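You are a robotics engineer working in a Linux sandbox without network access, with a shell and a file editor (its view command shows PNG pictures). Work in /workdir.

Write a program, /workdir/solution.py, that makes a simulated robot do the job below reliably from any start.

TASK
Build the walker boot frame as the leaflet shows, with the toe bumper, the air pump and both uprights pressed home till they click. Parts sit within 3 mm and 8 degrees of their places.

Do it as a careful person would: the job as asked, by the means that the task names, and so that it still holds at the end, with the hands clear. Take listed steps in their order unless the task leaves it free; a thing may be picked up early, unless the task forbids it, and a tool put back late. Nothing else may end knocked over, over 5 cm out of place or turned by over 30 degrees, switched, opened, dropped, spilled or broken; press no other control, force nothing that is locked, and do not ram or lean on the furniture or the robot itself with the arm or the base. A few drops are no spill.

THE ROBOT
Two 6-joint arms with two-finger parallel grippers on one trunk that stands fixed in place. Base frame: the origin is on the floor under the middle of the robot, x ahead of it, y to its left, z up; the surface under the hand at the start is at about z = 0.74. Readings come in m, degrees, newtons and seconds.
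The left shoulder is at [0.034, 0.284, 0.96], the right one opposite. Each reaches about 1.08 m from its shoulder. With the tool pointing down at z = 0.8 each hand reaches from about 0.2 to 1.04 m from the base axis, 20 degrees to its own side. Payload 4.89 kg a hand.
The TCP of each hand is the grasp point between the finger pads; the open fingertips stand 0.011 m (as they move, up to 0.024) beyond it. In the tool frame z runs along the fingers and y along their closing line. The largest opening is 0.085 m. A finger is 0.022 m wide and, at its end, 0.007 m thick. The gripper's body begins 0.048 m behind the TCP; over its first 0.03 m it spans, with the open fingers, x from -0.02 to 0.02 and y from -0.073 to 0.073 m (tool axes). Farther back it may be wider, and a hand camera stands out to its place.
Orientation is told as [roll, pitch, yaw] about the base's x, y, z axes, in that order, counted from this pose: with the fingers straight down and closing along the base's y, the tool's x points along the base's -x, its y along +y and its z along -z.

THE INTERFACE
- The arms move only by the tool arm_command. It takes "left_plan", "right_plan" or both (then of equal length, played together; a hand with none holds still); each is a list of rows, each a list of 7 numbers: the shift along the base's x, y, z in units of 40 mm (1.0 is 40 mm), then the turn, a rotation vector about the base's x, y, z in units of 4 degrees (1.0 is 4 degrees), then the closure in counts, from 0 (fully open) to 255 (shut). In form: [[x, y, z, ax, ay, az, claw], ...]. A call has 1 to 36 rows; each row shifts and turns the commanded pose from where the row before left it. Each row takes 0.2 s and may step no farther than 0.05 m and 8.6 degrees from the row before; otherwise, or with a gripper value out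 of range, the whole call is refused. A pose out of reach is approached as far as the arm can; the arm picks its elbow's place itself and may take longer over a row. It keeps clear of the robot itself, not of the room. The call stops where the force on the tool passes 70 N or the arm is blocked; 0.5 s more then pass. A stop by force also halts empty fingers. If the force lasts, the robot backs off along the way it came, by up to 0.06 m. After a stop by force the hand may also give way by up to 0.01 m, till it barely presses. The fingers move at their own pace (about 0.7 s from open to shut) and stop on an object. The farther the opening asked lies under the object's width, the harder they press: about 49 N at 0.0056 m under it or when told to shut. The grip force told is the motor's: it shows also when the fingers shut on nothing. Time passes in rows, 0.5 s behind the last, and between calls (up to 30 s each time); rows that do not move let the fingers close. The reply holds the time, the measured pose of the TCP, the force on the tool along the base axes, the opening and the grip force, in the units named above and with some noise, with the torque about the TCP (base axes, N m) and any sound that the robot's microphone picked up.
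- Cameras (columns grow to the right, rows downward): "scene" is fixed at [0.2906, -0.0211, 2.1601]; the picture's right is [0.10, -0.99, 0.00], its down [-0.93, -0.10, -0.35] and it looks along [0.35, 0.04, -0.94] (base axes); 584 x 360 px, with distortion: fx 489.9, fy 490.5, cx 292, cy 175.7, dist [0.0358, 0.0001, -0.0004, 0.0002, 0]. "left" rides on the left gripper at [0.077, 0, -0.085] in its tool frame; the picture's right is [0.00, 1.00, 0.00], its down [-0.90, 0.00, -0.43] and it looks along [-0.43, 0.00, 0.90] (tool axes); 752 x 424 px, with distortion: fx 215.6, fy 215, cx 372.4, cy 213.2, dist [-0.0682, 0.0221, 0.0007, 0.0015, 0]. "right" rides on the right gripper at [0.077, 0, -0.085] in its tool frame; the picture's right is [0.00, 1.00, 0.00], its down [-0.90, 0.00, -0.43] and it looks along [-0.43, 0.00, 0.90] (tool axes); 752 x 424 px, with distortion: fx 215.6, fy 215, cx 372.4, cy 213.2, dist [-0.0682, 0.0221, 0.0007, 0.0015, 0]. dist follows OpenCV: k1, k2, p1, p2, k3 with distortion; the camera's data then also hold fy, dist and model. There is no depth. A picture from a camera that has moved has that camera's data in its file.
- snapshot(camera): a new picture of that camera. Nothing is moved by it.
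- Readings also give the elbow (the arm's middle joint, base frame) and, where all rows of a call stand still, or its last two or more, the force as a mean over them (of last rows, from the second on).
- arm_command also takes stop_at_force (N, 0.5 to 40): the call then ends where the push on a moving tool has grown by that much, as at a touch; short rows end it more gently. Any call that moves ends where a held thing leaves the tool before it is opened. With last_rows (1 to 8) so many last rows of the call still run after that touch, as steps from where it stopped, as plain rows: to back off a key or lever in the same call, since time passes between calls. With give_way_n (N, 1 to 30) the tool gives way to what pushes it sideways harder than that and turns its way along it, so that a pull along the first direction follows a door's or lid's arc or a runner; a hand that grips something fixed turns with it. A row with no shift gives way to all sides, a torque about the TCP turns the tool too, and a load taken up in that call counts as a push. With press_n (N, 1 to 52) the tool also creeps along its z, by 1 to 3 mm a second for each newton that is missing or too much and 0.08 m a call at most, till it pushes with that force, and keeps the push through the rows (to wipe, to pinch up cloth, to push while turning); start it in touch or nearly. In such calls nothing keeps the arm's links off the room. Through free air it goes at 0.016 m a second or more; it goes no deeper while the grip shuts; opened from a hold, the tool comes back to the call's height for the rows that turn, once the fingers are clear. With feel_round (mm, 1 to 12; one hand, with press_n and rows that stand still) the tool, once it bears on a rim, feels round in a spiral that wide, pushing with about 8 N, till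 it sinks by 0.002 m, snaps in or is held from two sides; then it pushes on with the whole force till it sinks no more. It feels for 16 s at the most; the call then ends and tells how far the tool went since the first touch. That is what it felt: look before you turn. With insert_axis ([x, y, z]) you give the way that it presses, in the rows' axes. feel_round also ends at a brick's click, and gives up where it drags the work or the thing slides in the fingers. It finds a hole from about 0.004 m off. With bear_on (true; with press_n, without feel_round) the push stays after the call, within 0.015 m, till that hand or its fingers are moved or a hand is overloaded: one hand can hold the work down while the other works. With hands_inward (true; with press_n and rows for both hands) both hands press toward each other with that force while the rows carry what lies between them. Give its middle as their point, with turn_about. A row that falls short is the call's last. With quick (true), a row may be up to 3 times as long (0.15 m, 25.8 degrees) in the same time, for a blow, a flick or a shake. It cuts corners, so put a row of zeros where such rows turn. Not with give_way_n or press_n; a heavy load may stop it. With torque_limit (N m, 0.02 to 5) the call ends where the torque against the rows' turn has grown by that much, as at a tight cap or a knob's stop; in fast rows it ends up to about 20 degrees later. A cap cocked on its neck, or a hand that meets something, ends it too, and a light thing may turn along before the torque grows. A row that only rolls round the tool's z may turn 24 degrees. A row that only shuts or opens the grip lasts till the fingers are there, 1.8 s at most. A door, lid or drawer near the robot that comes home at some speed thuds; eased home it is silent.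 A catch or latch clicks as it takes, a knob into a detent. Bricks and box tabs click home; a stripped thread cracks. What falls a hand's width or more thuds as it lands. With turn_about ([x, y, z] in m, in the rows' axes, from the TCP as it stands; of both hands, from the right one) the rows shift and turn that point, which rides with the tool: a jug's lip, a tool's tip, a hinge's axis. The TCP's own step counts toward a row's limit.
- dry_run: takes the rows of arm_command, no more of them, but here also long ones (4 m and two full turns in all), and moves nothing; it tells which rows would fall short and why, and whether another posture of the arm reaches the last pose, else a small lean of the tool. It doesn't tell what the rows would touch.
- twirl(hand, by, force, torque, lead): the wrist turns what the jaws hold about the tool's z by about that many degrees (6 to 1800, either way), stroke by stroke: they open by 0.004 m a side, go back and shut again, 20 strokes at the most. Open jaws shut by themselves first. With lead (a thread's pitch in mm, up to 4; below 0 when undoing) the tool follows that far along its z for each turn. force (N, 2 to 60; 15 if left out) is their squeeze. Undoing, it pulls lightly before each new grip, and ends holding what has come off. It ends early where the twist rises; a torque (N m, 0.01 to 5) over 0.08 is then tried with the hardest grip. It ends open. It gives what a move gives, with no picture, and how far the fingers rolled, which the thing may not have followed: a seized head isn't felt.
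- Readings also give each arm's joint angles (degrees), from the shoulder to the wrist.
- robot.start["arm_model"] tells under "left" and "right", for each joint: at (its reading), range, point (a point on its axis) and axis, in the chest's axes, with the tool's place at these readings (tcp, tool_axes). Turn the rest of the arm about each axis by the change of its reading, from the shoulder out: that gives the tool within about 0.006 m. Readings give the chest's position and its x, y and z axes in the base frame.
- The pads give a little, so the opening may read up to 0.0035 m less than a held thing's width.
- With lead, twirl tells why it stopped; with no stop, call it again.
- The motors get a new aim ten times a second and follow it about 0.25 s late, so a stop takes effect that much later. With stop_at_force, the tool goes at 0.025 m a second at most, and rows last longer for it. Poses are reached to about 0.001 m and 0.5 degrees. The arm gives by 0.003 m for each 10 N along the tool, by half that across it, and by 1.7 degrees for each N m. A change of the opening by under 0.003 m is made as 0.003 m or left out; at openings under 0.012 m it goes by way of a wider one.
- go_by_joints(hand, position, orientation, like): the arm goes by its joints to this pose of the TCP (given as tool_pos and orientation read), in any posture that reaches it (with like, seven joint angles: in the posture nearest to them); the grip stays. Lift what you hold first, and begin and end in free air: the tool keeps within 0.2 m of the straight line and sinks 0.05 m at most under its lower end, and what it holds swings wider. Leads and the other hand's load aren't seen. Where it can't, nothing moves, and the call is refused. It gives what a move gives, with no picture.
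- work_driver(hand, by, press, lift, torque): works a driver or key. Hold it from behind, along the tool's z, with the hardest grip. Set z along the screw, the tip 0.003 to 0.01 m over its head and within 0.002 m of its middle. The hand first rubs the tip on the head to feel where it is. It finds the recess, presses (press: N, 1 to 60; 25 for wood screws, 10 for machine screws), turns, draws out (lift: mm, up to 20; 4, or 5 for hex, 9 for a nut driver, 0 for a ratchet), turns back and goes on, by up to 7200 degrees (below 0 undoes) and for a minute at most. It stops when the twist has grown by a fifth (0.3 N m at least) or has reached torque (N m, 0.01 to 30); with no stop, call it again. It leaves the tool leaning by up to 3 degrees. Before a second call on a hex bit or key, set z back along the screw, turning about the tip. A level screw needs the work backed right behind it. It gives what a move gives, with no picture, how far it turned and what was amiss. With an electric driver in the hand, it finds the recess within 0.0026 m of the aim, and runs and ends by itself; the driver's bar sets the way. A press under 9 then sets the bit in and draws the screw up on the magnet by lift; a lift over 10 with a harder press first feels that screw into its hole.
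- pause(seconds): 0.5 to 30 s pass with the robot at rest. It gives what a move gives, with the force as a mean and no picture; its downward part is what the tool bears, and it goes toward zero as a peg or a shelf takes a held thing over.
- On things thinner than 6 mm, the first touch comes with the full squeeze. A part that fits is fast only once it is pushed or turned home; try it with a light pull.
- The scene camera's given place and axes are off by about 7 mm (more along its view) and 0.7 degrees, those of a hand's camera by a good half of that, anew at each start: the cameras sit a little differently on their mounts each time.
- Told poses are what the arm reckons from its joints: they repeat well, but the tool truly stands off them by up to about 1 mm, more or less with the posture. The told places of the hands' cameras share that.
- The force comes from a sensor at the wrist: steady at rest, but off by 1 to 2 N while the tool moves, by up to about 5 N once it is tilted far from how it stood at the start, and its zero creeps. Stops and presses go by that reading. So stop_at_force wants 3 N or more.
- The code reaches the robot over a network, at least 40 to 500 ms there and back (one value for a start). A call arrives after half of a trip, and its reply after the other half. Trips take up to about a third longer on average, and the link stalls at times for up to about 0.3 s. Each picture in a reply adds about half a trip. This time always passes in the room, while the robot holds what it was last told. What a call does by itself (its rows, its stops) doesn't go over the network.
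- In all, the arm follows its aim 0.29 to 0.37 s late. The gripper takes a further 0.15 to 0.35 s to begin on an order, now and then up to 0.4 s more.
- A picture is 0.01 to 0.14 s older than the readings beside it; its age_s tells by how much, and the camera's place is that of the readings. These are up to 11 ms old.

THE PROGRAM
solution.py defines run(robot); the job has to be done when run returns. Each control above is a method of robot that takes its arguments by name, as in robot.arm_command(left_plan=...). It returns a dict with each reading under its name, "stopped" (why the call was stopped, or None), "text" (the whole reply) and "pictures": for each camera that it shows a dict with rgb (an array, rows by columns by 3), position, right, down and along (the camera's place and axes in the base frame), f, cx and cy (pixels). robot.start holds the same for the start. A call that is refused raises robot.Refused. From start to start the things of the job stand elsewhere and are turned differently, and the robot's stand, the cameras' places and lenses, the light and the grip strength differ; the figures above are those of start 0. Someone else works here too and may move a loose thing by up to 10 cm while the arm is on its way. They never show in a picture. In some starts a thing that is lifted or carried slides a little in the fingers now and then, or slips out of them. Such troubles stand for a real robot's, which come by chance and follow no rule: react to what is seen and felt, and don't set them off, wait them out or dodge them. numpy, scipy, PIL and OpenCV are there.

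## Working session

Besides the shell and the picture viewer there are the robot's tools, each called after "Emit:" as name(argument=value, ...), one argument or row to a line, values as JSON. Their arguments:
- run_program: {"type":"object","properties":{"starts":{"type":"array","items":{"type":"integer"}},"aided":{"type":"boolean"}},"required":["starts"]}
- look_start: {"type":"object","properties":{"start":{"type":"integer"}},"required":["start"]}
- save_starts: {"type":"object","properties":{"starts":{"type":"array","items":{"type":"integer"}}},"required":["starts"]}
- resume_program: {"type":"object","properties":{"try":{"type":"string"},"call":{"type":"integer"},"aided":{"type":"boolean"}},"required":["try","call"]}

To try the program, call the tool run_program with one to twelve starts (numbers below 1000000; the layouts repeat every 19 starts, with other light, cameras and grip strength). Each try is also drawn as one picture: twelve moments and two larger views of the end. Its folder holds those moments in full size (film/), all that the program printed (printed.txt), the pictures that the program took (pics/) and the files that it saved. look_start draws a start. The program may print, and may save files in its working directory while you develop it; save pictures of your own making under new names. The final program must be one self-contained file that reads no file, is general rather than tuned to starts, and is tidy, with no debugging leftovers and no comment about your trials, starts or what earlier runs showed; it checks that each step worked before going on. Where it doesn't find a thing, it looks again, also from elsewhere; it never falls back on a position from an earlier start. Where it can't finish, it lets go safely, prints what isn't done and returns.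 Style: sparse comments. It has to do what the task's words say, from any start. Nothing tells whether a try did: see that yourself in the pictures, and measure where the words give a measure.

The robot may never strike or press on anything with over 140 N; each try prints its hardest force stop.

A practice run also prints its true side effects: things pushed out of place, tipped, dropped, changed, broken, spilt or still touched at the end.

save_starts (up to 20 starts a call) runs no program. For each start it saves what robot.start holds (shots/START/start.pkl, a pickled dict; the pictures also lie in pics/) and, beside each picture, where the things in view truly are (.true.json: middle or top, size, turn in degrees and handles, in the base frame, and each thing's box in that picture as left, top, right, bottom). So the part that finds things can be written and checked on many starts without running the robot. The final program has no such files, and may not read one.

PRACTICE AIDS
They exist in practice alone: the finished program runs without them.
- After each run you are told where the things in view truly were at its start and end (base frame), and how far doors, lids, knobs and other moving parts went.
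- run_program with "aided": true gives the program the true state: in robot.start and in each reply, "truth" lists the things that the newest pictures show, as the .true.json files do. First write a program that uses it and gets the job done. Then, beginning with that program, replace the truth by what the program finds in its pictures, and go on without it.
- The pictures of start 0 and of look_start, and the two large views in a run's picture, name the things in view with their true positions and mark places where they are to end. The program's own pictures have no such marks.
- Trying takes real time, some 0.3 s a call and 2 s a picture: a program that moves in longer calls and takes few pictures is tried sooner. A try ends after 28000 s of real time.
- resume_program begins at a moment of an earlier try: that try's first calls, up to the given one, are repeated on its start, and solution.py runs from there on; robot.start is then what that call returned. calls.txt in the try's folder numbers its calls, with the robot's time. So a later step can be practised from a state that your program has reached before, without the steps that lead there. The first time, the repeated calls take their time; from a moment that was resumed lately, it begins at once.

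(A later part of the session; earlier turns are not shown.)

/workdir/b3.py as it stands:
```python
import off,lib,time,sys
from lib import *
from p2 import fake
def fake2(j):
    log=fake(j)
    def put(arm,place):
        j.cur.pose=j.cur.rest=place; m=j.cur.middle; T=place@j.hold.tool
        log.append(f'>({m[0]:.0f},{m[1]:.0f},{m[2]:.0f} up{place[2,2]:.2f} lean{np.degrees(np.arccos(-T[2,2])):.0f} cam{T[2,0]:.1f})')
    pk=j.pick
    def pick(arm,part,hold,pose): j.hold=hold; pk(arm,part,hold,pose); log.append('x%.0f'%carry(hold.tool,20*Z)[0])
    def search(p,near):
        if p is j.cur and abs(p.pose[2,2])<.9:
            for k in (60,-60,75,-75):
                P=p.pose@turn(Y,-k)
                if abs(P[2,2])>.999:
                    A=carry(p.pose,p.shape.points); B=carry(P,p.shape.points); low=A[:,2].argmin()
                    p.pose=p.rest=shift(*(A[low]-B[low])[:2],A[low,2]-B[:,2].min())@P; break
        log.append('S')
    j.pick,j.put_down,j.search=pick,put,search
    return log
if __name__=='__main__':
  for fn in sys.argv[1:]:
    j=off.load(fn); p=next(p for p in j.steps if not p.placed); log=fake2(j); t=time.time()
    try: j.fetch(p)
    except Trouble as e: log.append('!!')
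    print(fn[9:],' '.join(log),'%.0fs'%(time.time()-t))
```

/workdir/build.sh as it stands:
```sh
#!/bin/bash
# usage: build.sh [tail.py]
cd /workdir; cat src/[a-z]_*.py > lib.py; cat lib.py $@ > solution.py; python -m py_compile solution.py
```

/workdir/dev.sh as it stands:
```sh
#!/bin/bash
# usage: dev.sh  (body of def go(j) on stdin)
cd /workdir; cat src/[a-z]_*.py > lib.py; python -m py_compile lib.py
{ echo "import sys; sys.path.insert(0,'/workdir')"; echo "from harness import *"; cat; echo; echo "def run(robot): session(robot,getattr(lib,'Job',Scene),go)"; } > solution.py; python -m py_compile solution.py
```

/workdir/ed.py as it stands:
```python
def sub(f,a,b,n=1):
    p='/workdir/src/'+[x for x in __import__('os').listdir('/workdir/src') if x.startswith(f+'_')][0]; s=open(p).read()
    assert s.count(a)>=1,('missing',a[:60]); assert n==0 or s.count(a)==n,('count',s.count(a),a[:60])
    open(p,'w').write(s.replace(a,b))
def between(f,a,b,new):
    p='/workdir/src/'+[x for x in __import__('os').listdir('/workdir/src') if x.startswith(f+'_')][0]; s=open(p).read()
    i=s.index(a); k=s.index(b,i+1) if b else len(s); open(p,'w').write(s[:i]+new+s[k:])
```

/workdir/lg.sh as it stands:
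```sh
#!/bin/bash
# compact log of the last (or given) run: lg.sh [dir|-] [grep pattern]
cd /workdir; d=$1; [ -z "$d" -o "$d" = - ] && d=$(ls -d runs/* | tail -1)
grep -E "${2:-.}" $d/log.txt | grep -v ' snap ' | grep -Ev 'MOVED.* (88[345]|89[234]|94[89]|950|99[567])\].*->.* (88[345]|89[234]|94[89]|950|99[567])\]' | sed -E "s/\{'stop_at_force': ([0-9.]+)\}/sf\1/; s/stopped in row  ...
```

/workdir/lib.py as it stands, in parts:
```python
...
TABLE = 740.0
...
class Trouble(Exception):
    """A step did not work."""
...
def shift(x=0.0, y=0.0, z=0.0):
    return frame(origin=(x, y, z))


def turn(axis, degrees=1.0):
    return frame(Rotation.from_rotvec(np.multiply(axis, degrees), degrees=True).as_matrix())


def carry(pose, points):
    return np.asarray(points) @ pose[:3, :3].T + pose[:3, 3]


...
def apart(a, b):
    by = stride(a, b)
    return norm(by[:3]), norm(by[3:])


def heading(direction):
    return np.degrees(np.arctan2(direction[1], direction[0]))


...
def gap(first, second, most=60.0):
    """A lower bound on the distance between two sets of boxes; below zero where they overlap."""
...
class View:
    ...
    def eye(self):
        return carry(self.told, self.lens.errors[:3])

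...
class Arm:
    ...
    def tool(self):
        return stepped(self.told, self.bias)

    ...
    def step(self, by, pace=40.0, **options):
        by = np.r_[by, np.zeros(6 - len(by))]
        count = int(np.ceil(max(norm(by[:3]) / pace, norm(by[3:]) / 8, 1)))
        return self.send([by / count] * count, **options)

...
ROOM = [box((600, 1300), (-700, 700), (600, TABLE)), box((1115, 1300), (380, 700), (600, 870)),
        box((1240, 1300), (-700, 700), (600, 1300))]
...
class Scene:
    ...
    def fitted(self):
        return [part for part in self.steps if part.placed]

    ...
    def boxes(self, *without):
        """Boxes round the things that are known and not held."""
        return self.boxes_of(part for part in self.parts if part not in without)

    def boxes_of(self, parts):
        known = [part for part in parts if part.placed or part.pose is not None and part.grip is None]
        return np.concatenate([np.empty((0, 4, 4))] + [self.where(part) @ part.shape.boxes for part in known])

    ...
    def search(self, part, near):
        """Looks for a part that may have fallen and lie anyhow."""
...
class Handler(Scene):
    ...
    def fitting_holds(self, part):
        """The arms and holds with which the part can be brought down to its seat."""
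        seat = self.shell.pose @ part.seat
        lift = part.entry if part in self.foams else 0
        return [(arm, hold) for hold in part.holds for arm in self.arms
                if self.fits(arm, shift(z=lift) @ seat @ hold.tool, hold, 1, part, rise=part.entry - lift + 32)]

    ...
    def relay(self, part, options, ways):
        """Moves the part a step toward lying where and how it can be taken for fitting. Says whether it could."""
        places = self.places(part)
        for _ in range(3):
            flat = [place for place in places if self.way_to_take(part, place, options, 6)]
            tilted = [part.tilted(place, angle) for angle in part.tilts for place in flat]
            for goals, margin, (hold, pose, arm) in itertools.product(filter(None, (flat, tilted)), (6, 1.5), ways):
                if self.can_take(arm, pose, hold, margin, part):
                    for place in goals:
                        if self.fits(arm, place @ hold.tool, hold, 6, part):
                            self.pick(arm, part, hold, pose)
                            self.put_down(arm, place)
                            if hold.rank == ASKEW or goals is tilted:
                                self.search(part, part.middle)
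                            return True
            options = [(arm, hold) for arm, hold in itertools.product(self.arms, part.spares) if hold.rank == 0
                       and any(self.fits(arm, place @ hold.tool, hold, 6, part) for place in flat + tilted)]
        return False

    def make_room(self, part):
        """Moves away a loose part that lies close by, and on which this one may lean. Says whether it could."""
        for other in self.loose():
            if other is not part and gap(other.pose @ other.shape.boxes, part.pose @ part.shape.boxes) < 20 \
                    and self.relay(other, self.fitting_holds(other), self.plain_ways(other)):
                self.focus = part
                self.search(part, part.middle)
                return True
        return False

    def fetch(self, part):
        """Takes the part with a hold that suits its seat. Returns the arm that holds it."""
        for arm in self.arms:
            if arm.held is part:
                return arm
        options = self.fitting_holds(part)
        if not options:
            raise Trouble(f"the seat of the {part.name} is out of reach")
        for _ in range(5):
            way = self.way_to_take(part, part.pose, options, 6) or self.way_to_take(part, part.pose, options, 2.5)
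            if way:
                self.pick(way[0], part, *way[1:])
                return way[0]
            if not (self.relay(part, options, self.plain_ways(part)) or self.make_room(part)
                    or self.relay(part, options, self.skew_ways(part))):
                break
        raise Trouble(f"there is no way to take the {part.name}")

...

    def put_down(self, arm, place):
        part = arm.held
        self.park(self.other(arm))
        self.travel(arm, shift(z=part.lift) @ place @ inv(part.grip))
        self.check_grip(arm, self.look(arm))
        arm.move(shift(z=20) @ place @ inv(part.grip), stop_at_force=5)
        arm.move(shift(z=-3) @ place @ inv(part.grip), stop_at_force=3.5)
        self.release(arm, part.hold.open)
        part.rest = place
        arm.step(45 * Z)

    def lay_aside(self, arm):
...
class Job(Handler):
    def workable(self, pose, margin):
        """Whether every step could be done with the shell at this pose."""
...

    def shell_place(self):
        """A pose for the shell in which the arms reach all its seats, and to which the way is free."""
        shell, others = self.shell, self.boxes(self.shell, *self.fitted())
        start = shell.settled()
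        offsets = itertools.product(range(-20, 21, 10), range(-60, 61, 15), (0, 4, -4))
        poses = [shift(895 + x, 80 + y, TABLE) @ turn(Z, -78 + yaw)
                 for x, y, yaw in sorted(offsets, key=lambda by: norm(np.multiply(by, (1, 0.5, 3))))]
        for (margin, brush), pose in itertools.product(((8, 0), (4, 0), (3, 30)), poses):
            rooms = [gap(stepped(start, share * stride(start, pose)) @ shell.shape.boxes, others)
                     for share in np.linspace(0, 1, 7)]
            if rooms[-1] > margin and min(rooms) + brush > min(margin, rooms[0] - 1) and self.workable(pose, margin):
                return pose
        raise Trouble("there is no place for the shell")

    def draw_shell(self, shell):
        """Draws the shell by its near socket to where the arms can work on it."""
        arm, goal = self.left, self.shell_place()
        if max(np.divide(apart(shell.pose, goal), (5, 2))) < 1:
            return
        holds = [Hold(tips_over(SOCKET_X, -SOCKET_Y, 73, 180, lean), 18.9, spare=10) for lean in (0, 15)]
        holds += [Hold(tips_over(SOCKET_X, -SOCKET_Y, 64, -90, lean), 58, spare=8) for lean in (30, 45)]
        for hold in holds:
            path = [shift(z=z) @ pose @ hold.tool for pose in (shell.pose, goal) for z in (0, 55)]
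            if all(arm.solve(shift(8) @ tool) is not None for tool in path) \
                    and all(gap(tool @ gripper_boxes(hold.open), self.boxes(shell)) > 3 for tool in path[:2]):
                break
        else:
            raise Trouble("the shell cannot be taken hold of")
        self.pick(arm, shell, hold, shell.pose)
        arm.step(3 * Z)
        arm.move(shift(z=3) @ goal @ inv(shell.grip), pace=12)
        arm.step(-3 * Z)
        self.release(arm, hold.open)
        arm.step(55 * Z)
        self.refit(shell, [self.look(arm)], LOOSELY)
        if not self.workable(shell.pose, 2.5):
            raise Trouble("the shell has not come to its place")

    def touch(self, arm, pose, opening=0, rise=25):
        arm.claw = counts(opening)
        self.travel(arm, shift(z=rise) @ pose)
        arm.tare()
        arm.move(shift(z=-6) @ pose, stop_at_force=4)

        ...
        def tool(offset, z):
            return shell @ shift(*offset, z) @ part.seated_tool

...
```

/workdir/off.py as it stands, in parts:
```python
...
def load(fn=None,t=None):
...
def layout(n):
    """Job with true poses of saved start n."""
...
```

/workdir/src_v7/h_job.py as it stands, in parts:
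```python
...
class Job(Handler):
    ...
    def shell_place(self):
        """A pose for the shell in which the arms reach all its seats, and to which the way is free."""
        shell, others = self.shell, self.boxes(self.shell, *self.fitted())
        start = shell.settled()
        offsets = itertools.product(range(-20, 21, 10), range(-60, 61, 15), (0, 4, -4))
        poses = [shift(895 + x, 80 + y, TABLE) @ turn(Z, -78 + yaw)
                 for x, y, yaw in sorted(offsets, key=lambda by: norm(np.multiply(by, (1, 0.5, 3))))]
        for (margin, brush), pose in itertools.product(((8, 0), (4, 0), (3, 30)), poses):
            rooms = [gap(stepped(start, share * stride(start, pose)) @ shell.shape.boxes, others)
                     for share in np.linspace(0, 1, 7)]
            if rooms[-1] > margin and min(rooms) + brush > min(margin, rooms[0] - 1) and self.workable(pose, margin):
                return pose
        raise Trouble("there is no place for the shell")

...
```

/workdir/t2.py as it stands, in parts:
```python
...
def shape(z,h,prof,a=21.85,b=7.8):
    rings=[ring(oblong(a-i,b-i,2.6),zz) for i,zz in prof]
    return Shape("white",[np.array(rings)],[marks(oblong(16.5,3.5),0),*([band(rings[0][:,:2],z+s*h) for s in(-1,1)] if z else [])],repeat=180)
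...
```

```bash
cd /workdir && export OMP_NUM_THREADS=1 && python - <<'E'
from ed import *
sub('h','''    def shell_place(self):
        """A pose for the shell in which the arms reach all its seats, and to which the way is free."""
        shell, others = self.shell, self.boxes(self.shell, *self.fitted())
''','''    def shell_place(self, shunned=()):
        """A pose for the shell in which the arms reach all its seats, and to which the way is free."""
        shell, others = self.shell, self.boxes(self.shell, *self.fitted())
''')
sub('h','''        for (margin, brush), pose in itertools.product(((8, 0), (4, 0), (3, 30)), poses):
''','''        poses = [pose for pose in poses if gap(pose @ shell.shape.boxes, self.boxes_of(shunned)) > 30]
        for (margin, brush), pose in itertools.product(((8, 0), (4, 0), (3, 30)), poses):
''')
sub('h','''    def draw_shell(self, shell):
        """Draws the shell by its near socket to where the arms can work on it."""
        arm, goal = self.left, self.shell_place()
''','''    def draw_shell(self, shell, shunned=()):
        """Draws the shell by its near socket to where the arms can work on it."""
        arm, goal = self.left, self.shell_place(shunned)
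''')
sub('g','''    def put_down(self, arm, place):
''','''    def put_down(self, arm, place, topples=False):
''')
sub('g','''        part.rest = place
        arm.step(45 * Z)
''','''        part.rest = place
        arm.step(-110 * arm.tool[:3, 2] if topples else 45 * Z)
''')
sub('g','''                            self.put_down(arm, place)
                            if hold''','''                            self.put_down(arm, place, goals is tilted)
                            if hold''')
E
./build.sh; cat > b5.py <<'E'
import off,lib,time,sys
from lib import *
from b3 import fake2
import b3
for fn in sys.argv[1:]:
    j=off.load(fn); p=next(p for p in j.steps if not p.placed)
    print(fn[9:],'mid',p.middle,'up %.2f yaw %.0f'%(p.pose[2,2],heading(p.pose[:3,0])),'low %.0f'%carry(p.pose,p.shape.points)[:,2].min(),'gap %.0f'%gap(p.pose@p.shape.boxes,j.boxes_of([j.shell])),'shell',j.shell.pose[:2,3],flush=True)
    t=time.time()
    try: P=j.shell_place([p]); print(P[:2,3],heading(P[:3,0]),'%.0fs'%(time.time()-t)); j.shell.pose=P
    except Trouble as e: print(e,'%.0fs'%(time.time()-t))
    log=fake2(j); pd=j.put_down; j.put_down=lambda a,p,t=0: pd(a,p); t=time.time()
    try: j.fetch(p)
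    except Trouble as e: log.append('!!')
    print('   ',' '.join(log),'%.0fs'%(time.time()-t))
E
sed -i 's/def put(arm,place):/def put(arm,place,t=0):/' b3.py p2.py; (python b5.py runs/049_start{1056,1058,1061}/stop_*wedge.pkl > b4r.txt 2>&1 & python b5.py runs/049_start{1063,1064}/stop_*wedge.pkl > b4y.txt 2>&1; wait); cat b4r.txt b4y.txt
```

```text
start1056/stop_red_wedge.pkl mid [824.4 262.  744.3] up -1.00 yaw -143 low 740 gap 11 shell [895.6  80.4]
[905.  50.] -78.0 0s
    ly30r0 x6 >(690,420,744 up-1.00 lean30 cam0.5) ly45r0 x21 >(764,48,788 up0.26 lean60 cam-0.9) S ly0r0 x26 3s
start1058/stop_green_wedge.pkl mid [934.  236.3 743.5] up 1.00 yaw -51 low 739 gap -1 shell [894.3  81. ]
[885.  50.] -74.0 0s
    ly7r0 x88 0s
start1061/stop_yellow_wedge.pkl mid [976.8 211.6 744.8] up -1.00 yaw -71 low 740 gap 1 shell [906.4  80.6]
[895.  35.] -78.0 0s
    ly45r0 x45 >(775,4,802 up0.26 lean60 cam-0.9) S ly0r0 x50 1s
start1063/stop_green_wedge.pkl mid [932.9 275.  749.6] up -0.99 yaw -78 low 739 gap -3 shell [895.3  80. ]
[895.  35.] -78.0 0s
    ly37r0 x83 >(754,44,814 up0.26 lean60 cam-0.9) S ly7r0 x88 1s
start1064/stop_green_wedge.pkl mid [927.8 232.  743.7] up 1.00 yaw -48 low 739 gap -8 shell [894.1  79.1]
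[895.  20.] -78.0 0s
    ly7r0 x88 0s
```

```bash
cd /workdir && export OMP_NUM_THREADS=1 && python - <<'E'
from ed import *
sub('h','''    def touch(self, arm, pose, opening=0, rise=25):
''','''    def make_room(self, part):
        """The shell, too, can be drawn away from a part that has fallen beside it."""
        if super().make_room(part):
            return True
        boxes = part.pose @ part.shape.boxes
        if gap(boxes, self.boxes_of([self.shell])) > 25 or gap(boxes, np.array(ROOM[:1])) > 3:
            return False
        try:
            goal = self.shell_place([part])
        except Trouble:
            return False
        self.draw_shell(self.shell, goal)
        self.focus = part
        self.search(part, part.middle)
        return True

    def touch(self, arm, pose, opening=0, rise=25):
''')
sub('h','''    def draw_shell(self, shell, shunned=()):
        """Draws the shell by its near socket to where the arms can work on it."""
        arm, goal = self.left, self.shell_place(shunned)
''','''    def draw_shell(self, shell, goal=None):
        """Draws the shell by its near socket to where the arms can work on it."""
        arm, goal = self.left, self.shell_place() if goal is None else goal
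''')
sub('g','''        options = self.fitting_holds(part)
        if not options:
            raise Trouble(f"the seat of the {part.name} is out of reach")
        for _ in range(5):
            way =''','''        for _ in range(6):
            options = self.fitting_holds(part)
            if not options:
                raise Trouble(f"the seat of the {part.name} is out of reach")
            way =''')
E
./build.sh; cat p6.py
```

```text
"""p6.py N [why]: small parts fallen into or behind the shell; offline planning"""
import off,time,sys,collections
from p2 import fake
from lib import *
from multiprocessing import Pool
def case(seed):
    rng=np.random.default_rng(seed); j=off.layout(seed%19); j.shell.pose=shift(895,80,740)@turn(Z,-78)
    p=j.sleeves[[0,2,4][seed%3]]
    for q in j.steps[:j.steps.index(p)]: q.placed=True
    k=rng.choice(4,p=[.12,.7,.06,.12]); rot=[np.eye(4),turn(X,90),turn(Y,90),turn(X,180)][k]
    while 1:
        loc=(rng.uniform(-100,110),rng.uniform(-30,30),0) if seed%4 else (rng.uniform(-110,110),rng.uniform(65,120),0)
        at=carry(j.shell.pose,loc)[:2]; yaw=rng.uniform(0,180)
        P=j.lowered(p,shift(*at)@turn(Z,yaw-78)@rot@shift(*-p.shape.middle))
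        if gap(P@p.shape.boxes,j.upstanding(p))>0 and gap(P@p.shape.boxes,j.boxes(p))>-1: break
    p.pose=p.rest=P
    return j,p,'%d %s %s at(%.0f,%.0f) yaw%.0f'%(seed,p.name[4:8],['up','side','end','down'][k],*loc[:2],yaw)
def one(seed):
    j,p,tag=case(seed); log=fake(j); t=time.process_time()
    try: j.fetch(p); return 'push' if 'push' in ''.join(log) else 'ok',tag,time.process_time()-t
    except Trouble: pass
    c=collections.Counter()
    for h,al,a in itertools.product(p.spares,p.alike,j.arms):
        T=p.pose@al@h.tool
        if T[2,2]>-.45 or abs(T[2,1])>.6: continue
        U,B=j.ground(p),j.upstanding(p)
        if not all(gap(b,U,0)>-1 and gap(b,B,3)>1.5 for b in (shift(*z*approach(T))@T@gripper_boxes(h.open) for z in (0,20,60,100,140))): continue
        c['reach' if a.solve(T) is None or a.solve(shift(*50*approach(T))@T) is None else 'arm' if not j.fits(a,T,h,1.5,p) else 'sight' if not j.can_take(a,p.pose@al,h,1.5,p) else 'good']+=1
    return 'bad',tag+' '+str(dict(c))+''.join(log),time.process_time()-t
if __name__=='__main__':
    with Pool(2) as P: R=P.map(one,range(int(sys.argv[1])),1)
    if 'why' in sys.argv: print(*[t for r,t,_ in R if r=='bad'],sep='\n')
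    print('inside',collections.Counter(r for i,(r,*_) in enumerate(R) if i%4),'behind',collections.Counter(r for i,(r,*_) in enumerate(R) if not i%4),'cpu max %.0f'%max(r[2] for r in R))
```

```bash
cd /workdir && export OMP_NUM_THREADS=1 && cat > p7.py <<'E'
"""p7.py N: parts fallen beside the shell; offline planning"""
import off,time,sys,collections
from b3 import fake2
from lib import *
from multiprocessing import Pool
def case(seed):
    rng=np.random.default_rng(seed); j=off.layout(seed%19); j.shell.pose=j.shell_place()
    for q in j.parts: q.rest=q.pose
    p=j.steps[[1,2,3,4,5,8,10,12,9,11,13][seed%11]]
    for q in j.steps[:j.steps.index(p)]: q.placed=True
    if p in j.foams: k=rng.choice([0,3])
    elif p is j.pump: k=rng.choice([0,4])
    elif p is j.bumper: k=0
    else: k=rng.choice(4,p=[.12,.7,.06,.12])
    rot=[np.eye(4),turn(X,90),turn(Y,90),turn(X,180),turn(Y,107)][k]
    while 1:
        loc=(rng.uniform(-220,220),rng.uniform(-140,140),0)
        at=carry(j.shell.pose,loc)[:2]; yaw=rng.uniform(0,360)
        P=shift(*at)@turn(Z,yaw-78)@rot@shift(*-p.shape.middle); P=shift(z=740-carry(P,p.shape.points)[:,2].min())@P
        g=gap(P@p.shape.boxes,j.boxes_of([j.shell]))
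        if 0<g<25 and gap(P@p.shape.boxes,j.boxes(p))>0: break
    p.pose=p.rest=P
    return j,p,'%d %s %s at(%.0f,%.0f) yaw%.0f gap%.0f'%(seed,p.name,['up','side','end','down','lying'][k],*loc[:2],yaw,g)
def one(seed):
    j,p,tag=case(seed); log=fake2(j); j.cur=None; t=time.process_time()
    def draw(shell,goal): shell.pose=goal; log.append('DRAW(%.0f,%.0f)'%tuple(goal[:2,3]))
    j.draw_shell=draw
    try: j.fetch(p); r='ok'
    except Trouble: r='BAD'
    s=' '.join(log)
    return r,tag+' '+('DRAW ' if 'DRAW' in s else '')+('skew ' if 'r3' in s else '')+'n%d'%s.count('>'),time.process_time()-t
if __name__=='__main__':
    with Pool(2) as P: R=P.map(one,range(int(sys.argv[1])),1)
    for r in R: print(r[0],r[1],'%.0fs'%r[2])
    print(collections.Counter(r[0] for r in R))
E
timeout 560 python p7.py 44
```

```text
BAD 0 green wedge down at(138,116) yaw218 gap0 n0 9s
ok 1 yellow wedge up at(-169,35) yaw280 gap7 n1 0s
ok 2 red wedge down at(206,51) yaw141 gap7 n2 5s
ok 3 pump lying at(-116,84) yaw210 gap16 DRAW n1 18s
ok 4 bumper up at(195,3) yaw351 gap23 n0 0s
ok 5 far wide guide side at(-196,-33) yaw147 gap16 n1 1s
BAD 6 far narrow guide side at(-99,111) yaw130 gap12 DRAW n0 20s
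ok 7 far tip side at(175,77) yaw81 gap10 DRAW skew n1 19s
ok 8 near wide guide side at(-135,88) yaw152 gap8 DRAW n2 13s
ok 9 near narrow guide end at(182,58) yaw200 gap19 DRAW skew n2 19s
ok 10 near tip down at(-129,92) yaw54 gap21 DRAW skew n3 25s
BAD 11 green wedge up at(22,135) yaw74 gap5 n0 14s
ok 12 yellow wedge down at(-169,111) yaw309 gap21 n2 4s
ok 13 red wedge down at(68,-95) yaw201 gap3 DRAW n1 5s
ok 14 pump up at(186,-44) yaw272 gap19 n0 0s
BAD 15 bumper up at(209,79) yaw304 gap19 DRAW n0 15s
ok 16 far wide guide side at(-139,55) yaw56 gap1 DRAW n2 10s
ok 17 far narrow guide end at(49,66) yaw6 gap1 skew n2 11s
ok 18 far tip side at(61,-105) yaw225 gap24 n2 4s
ok 19 near wide guide side at(187,-63) yaw22 gap12 n1 1s
ok 20 near narrow guide side at(-181,-9) yaw222 gap4 n2 3s
ok 21 near tip side at(-128,99) yaw252 gap25 DRAW skew n1 14s
BAD 22 green wedge down at(-18,137) yaw307 gap11 DRAW n0 14s
BAD 23 yellow wedge up at(19,98) yaw338 gap1 n0 9s
ok 24 red wedge up at(178,88) yaw112 gap12 DRAW n1 4s
ok 25 pump lying at(43,81) yaw100 gap10 DRAW n1 7s
ok 26 bumper up at(203,6) yaw73 gap5 n0 0s
ok 27 far wide guide side at(190,81) yaw4 gap15 DRAW skew n2 27s
ok 28 far narrow guide end at(169,74) yaw12 gap14 DRAW skew n2 16s
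BAD 29 far tip up at(30,65) yaw17 gap1 n0 16s
ok 30 near wide guide side at(124,103) yaw118 gap14 DRAW skew n2 20s
ok 31 near narrow guide down at(-190,48) yaw170 gap17 n0 0s
BAD 32 near tip side at(75,92) yaw165 gap18 DRAW n0 23s
ok 33 green wedge down at(-52,121) yaw178 gap21 n1 0s
ok 34 yellow wedge up at(181,50) yaw274 gap2 DRAW n1 6s
BAD 35 red wedge up at(-18,122) yaw341 gap20 DRAW n0 15s
ok 36 pump up at(-45,110) yaw145 gap22 DRAW n1 11s
ok 37 bumper up at(-191,-53) yaw182 gap14 n1 0s
ok 38 far wide guide side at(-176,13) yaw330 gap4 n2 3s
ok 39 far narrow guide side at(-119,-77) yaw173 gap8 n1 0s
ok 40 far tip side at(-127,77) yaw287 gap5 DRAW n1 7s
ok 41 near wide guide down at(118,-105) yaw298 gap11 n0 0s
ok 42 near narrow guide side at(126,-104) yaw162 gap23 n1 1s
ok 43 near tip side at(38,-77) yaw271 gap5 n2 4s
Counter({'ok': 35, 'BAD': 9})
```

```bash
cd /workdir && export OMP_NUM_THREADS=1 && cat > p8.py <<'E'
import off,sys
from lib import *
j=off.layout(int(sys.argv[1])); j.shell.pose=j.shell_place()
for q in j.steps[:int(sys.argv[2])]: q.placed=True
others=j.boxes(j.shell,*j.fitted())
print('      ',' '.join('%4d'%y for y in range(-150,151,30)))
for x in range(-60,31,15):
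    row=[]
    for y in range(-150,151,30):
        P=shift(895+x,80+y,TABLE)@turn(Z,-78)
        row.append('%3.0f%s'%(gap(P@j.shell.shape.boxes,others),'*' if j.workable(P,3) else ' '))
    print('%4d  '%x,' '.join(row))
E
(python p8.py 0 2 > b4r.txt; python p8.py 0 9 >> b4r.txt) & (python p8.py 5 2 > b4y.txt; python p8.py 5 9 >> b4y.txt); wait; cat b4r.txt b4y.txt
```

```text
       -150 -120  -90  -60  -30    0   30   60   90  120  150
 -60   -29* -29* -13* -11* -24  -24  -24  -24  -24  -24  -24 
 -45   -29* -29* -16* -11* -24  -24  -24  -24  -24  -22  -23 
 -30   -29* -29* -17*  -6* -11* -11  -11   -9  -10   -8   -8 
 -15   -29* -29* -16*   5*   4*   4    4    6    5    6   -9 
   0   -29* -29* -14*  16*  19*  19*  19*  21   20   11   -9 
  15   -29  -29  -13*  17*  34*  34*  33*  36   16   11   -9 
  30   -29  -29  -11   19   48   49*  48*  40*  11   11   -9 
       -150 -120  -90  -60  -30    0   30   60   90  120  150
 -60   -17*  -9*  -8*  -8* -17* -15* -17* -17* -17* -17* -14*
 -45   -12*  -8*  -8*  -8*  -8*  -8* -14* -10*  -8* -17* -12*
 -30    -4*  -5*  -5*  -6*  -6*  -7*  -7*  -8*  -8*  -8*  -8*
 -15    -6*  10*  10*   9*   9*   8*   8*   7*   7*   6*   6*
   0   -21*   7*  25*  24*  24*  23*  23*  22*  22*  21*  21*
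  15   -24    4   33*  39*  39*  38*  38*  37*  37*  36*  36*
  30   -24    1   30   54   54   53*  53*  52*  52*  51*  50 
       -150 -120  -90  -60  -30    0   30   60   90  120  150
 -60   -29* -12* -11* -21* -22  -23  -21  -22  -20  -21  -18 
 -45   -29* -16*  -1*  -6*  -7   -8   -6   -7   -8   -8   -8 
 -30   -29* -19*  10*   9*   8*   7    9    8    7   -1   -9 
 -15   -29* -23*   7*  24*  23*  22*  24   19    9  -10  -21 
   0   -29* -26*   4*  33*  38*  37*  32*  10   -6  -12  -18 
  15   -29  -29    1*  30*  53*  41*  27*   6  -17  -22  -26 
  30   -29  -29   -3   27   56   33*  13*   3* -18  -29  -29 
       -150 -120  -90  -60  -30    0   30   60   90  120  150
 -60    -8*  -8*  -8*  -8*  -8* -12* -10*  -8* -17* -12*  -8*
 -45     1*  -0*  -1*  -2*  -3*  -4*  -5*  -6*  -8*  -8*  -8*
 -30    16*  15*  14*  13*  12*  11*  10*   9*   7*   6*   7*
 -15    17*  30*  29*  28*  27*  26*  25*  24*  22*  21*  22*
   0    14*  44*  44*  43*  42*  41*  40*  39*  37*  36*  36*
  15    15   41   59*  58*  57*  56*  55*  54*  52*  51*  51*
  30    28   41   60   60   60   60*  60*  60*  60*  60*  60 
```

```bash
cd /workdir && export OMP_NUM_THREADS=1 && python - <<'E'
from ed import *
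sub('h','''        poses = [pose for pose in poses if gap(pose @ shell.shape.boxes, self.boxes_of(shunned)) > 30]
''','''        poses.sort(key=lambda pose: -gap(pose @ shell.shape.boxes, self.boxes_of(shunned)) // 10)
''')
sub('h','range(-60, 61, 15)','range(-90, 91, 15)')
between('h','        boxes = part.pose @ part.shape.boxes\n        if gap(boxes, self.boxes_of','        self.draw_shell(self.shell, goal)\n','''        shell, boxes = self.shell, part.pose @ part.shape.boxes
        room = gap(boxes, shell.pose @ shell.shape.boxes)
        if room > 40 or gap(boxes, np.array(ROOM[:1])) > 3:
            return False
        try:
            goal = self.shell_place([part])
        except Trouble:
            return False
        if gap(boxes, goal @ shell.shape.boxes) < room + 12:
            return False
''')
sub('h','self.draw_shell(self.shell, goal)','self.draw_shell(shell, goal)')
E
./build.sh; sed -n '/def make_room/,/def touch/p' src/h_job.py; timeout 560 python p7.py 44 | grep -v '^ok.* n0'
```

```text
    def make_room(self, part):
        """The shell, too, can be drawn away from a part that has fallen beside it."""
        if super().make_room(part):
            return True
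        shell, boxes = self.shell, part.pose @ part.shape.boxes
        room = gap(boxes, shell.pose @ shell.shape.boxes)
        if room > 40 or gap(boxes, np.array(ROOM[:1])) > 3:
            return False
        try:
            goal = self.shell_place([part])
        except Trouble:
            return False
        if gap(boxes, goal @ shell.shape.boxes) < room + 12:
            return False
        self.draw_shell(shell, goal)
        self.focus = part
        self.search(part, part.middle)
        return True

    def touch(self, arm, pose, opening=0, rise=25):
BAD 0 green wedge down at(138,116) yaw218 gap0 DRAW n0 23s
ok 1 yellow wedge up at(-169,35) yaw280 gap7 n1 0s
ok 2 red wedge down at(206,51) yaw141 gap7 n2 5s
ok 3 pump lying at(-116,84) yaw210 gap16 DRAW n1 18s
ok 5 far wide guide side at(-196,-33) yaw147 gap16 n1 1s
ok 6 far narrow guide side at(-99,111) yaw130 gap12 DRAW n1 8s
ok 7 far tip side at(175,77) yaw81 gap10 DRAW skew n2 21s
ok 8 near wide guide side at(-135,88) yaw152 gap8 DRAW n1 10s
ok 9 near narrow guide end at(182,58) yaw200 gap19 DRAW n2 14s
ok 10 near tip down at(-129,92) yaw54 gap21 DRAW n3 21s
BAD 11 green wedge up at(22,135) yaw74 gap5 DRAW n0 26s
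ok 12 yellow wedge down at(-169,111) yaw309 gap21 n2 4s
ok 13 red wedge down at(68,-95) yaw201 gap3 DRAW n1 6s
BAD 15 bumper up at(209,79) yaw304 gap19 DRAW n0 17s
ok 16 far wide guide side at(-139,55) yaw56 gap1 DRAW n2 11s
BAD 17 far narrow guide end at(49,66) yaw6 gap1 DRAW n0 22s
ok 18 far tip side at(61,-105) yaw225 gap24 n2 4s
ok 19 near wide guide side at(187,-63) yaw22 gap12 n1 1s
ok 20 near narrow guide side at(-181,-9) yaw222 gap4 n2 4s
ok 21 near tip side at(-128,99) yaw252 gap25 DRAW n2 12s
BAD 22 green wedge down at(-18,137) yaw307 gap11 n0 12s
BAD 23 yellow wedge up at(19,98) yaw338 gap1 DRAW n0 15s
ok 24 red wedge up at(178,88) yaw112 gap12 DRAW n1 5s
ok 25 pump lying at(43,81) yaw100 gap10 DRAW skew n2 26s
ok 27 far wide guide side at(190,81) yaw4 gap15 DRAW n1 8s
ok 28 far narrow guide end at(169,74) yaw12 gap14 DRAW n2 12s
ok 29 far tip up at(30,65) yaw17 gap1 DRAW skew n1 20s
ok 30 near wide guide side at(124,103) yaw118 gap14 DRAW n2 11s
BAD 32 near tip side at(75,92) yaw165 gap18 DRAW n0 28s
ok 33 green wedge down at(-52,121) yaw178 gap21 n1 0s
ok 34 yellow wedge up at(181,50) yaw274 gap2 DRAW n1 7s
BAD 35 red wedge up at(-18,122) yaw341 gap20 n0 11s
ok 37 bumper up at(-191,-53) yaw182 gap14 n1 0s
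ok 38 far wide guide side at(-176,13) yaw330 gap4 n2 4s
ok 39 far narrow guide side at(-119,-77) yaw173 gap8 n1 1s
ok 40 far tip side at(-127,77) yaw287 gap5 DRAW n1 8s
ok 42 near narrow guide side at(126,-104) yaw162 gap23 n1 1s
ok 43 near tip side at(38,-77) yaw271 gap5 n2 4s
Counter({'ok': 36, 'BAD': 8})
```

```bash
cd /workdir && export OMP_NUM_THREADS=1 && cat > p9.py <<'E'
import off,sys
from lib import *
for n in map(int,sys.argv[1:]):
    j=off.layout(n); P=j.shell_place(); print(n,j.shell.pose[:2,3],'%.0f'%heading(j.shell.pose[:3,0]),'->',P[:2,3],'%.0f'%heading(P[:3,0]),'dist %.0f turn %.0f'%apart(P,j.shell.pose))
E
(python p9.py $(seq 0 9) > b4r.txt & python p9.py $(seq 10 18) > b4y.txt; wait); cat b4r.txt b4y.txt
```

```text
0 [902.  89.] -94 -> [895.  80.] -78 dist 11 turn 16
1 [904.  36.] -102 -> [895.  80.] -78 dist 45 turn 24
2 [888.  70.] -85 -> [895.  80.] -78 dist 12 turn 7
3 [914.  88.] -96 -> [905.  80.] -78 dist 12 turn 18
4 [915.  62.] -97 -> [895.  80.] -78 dist 27 turn 19
5 [939.  53.] -100 -> [895.  80.] -78 dist 52 turn 22
6 [912.  71.] -83 -> [895.  80.] -78 dist 19 turn 5
7 [912.  67.] -102 -> [895.  80.] -78 dist 21 turn 24
8 [903.  81.] -88 -> [895.  80.] -78 dist 8 turn 10
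9 [916.  76.] -76 -> [895.  80.] -78 dist 21 turn 2
10 [901.  79.] -84 -> [895.  80.] -78 dist 6 turn 6
11 [895.  81.] -91 -> [895.  80.] -78 dist 1 turn 13
12 [937.  58.] -95 -> [895.  80.] -78 dist 47 turn 17
13 [871.  34.] -92 -> [895.  80.] -78 dist 52 turn 14
14 [932.  47.] -82 -> [895.  80.] -78 dist 50 turn 4
15 [927.  85.] -84 -> [895.  80.] -78 dist 32 turn 6
16 [938.  84.] -92 -> [905.  80.] -78 dist 33 turn 14
17 [925.  34.] -94 -> [895.  80.] -78 dist 55 turn 16
18 [863.  67.] -89 -> [895.  80.] -78 dist 35 turn 11
```

```bash
cd /workdir && rm -rf src_v8 && cp -r src src_v8 && { cat drop3.txt; echo "SEED=5; P=1; LO=.5; LAST='red wedge'; N=lambda p: int('wedge' in p.name)"; } | ./dev.sh; cat sm.sh
```

```text
#!/bin/bash
# summary of runs
for d in "$@"; do echo == $d; W=${W:-130} /workdir/lg.sh $d '!!|checkpoint|>> (secure|pat_down|relay|lay_aside)|<< (seated False|work_out)|slid by|Error' | grep -v "was stopped: the held" | sed 's/== checkpoint /OK /' | uniq | head -${N:-60}; done
```

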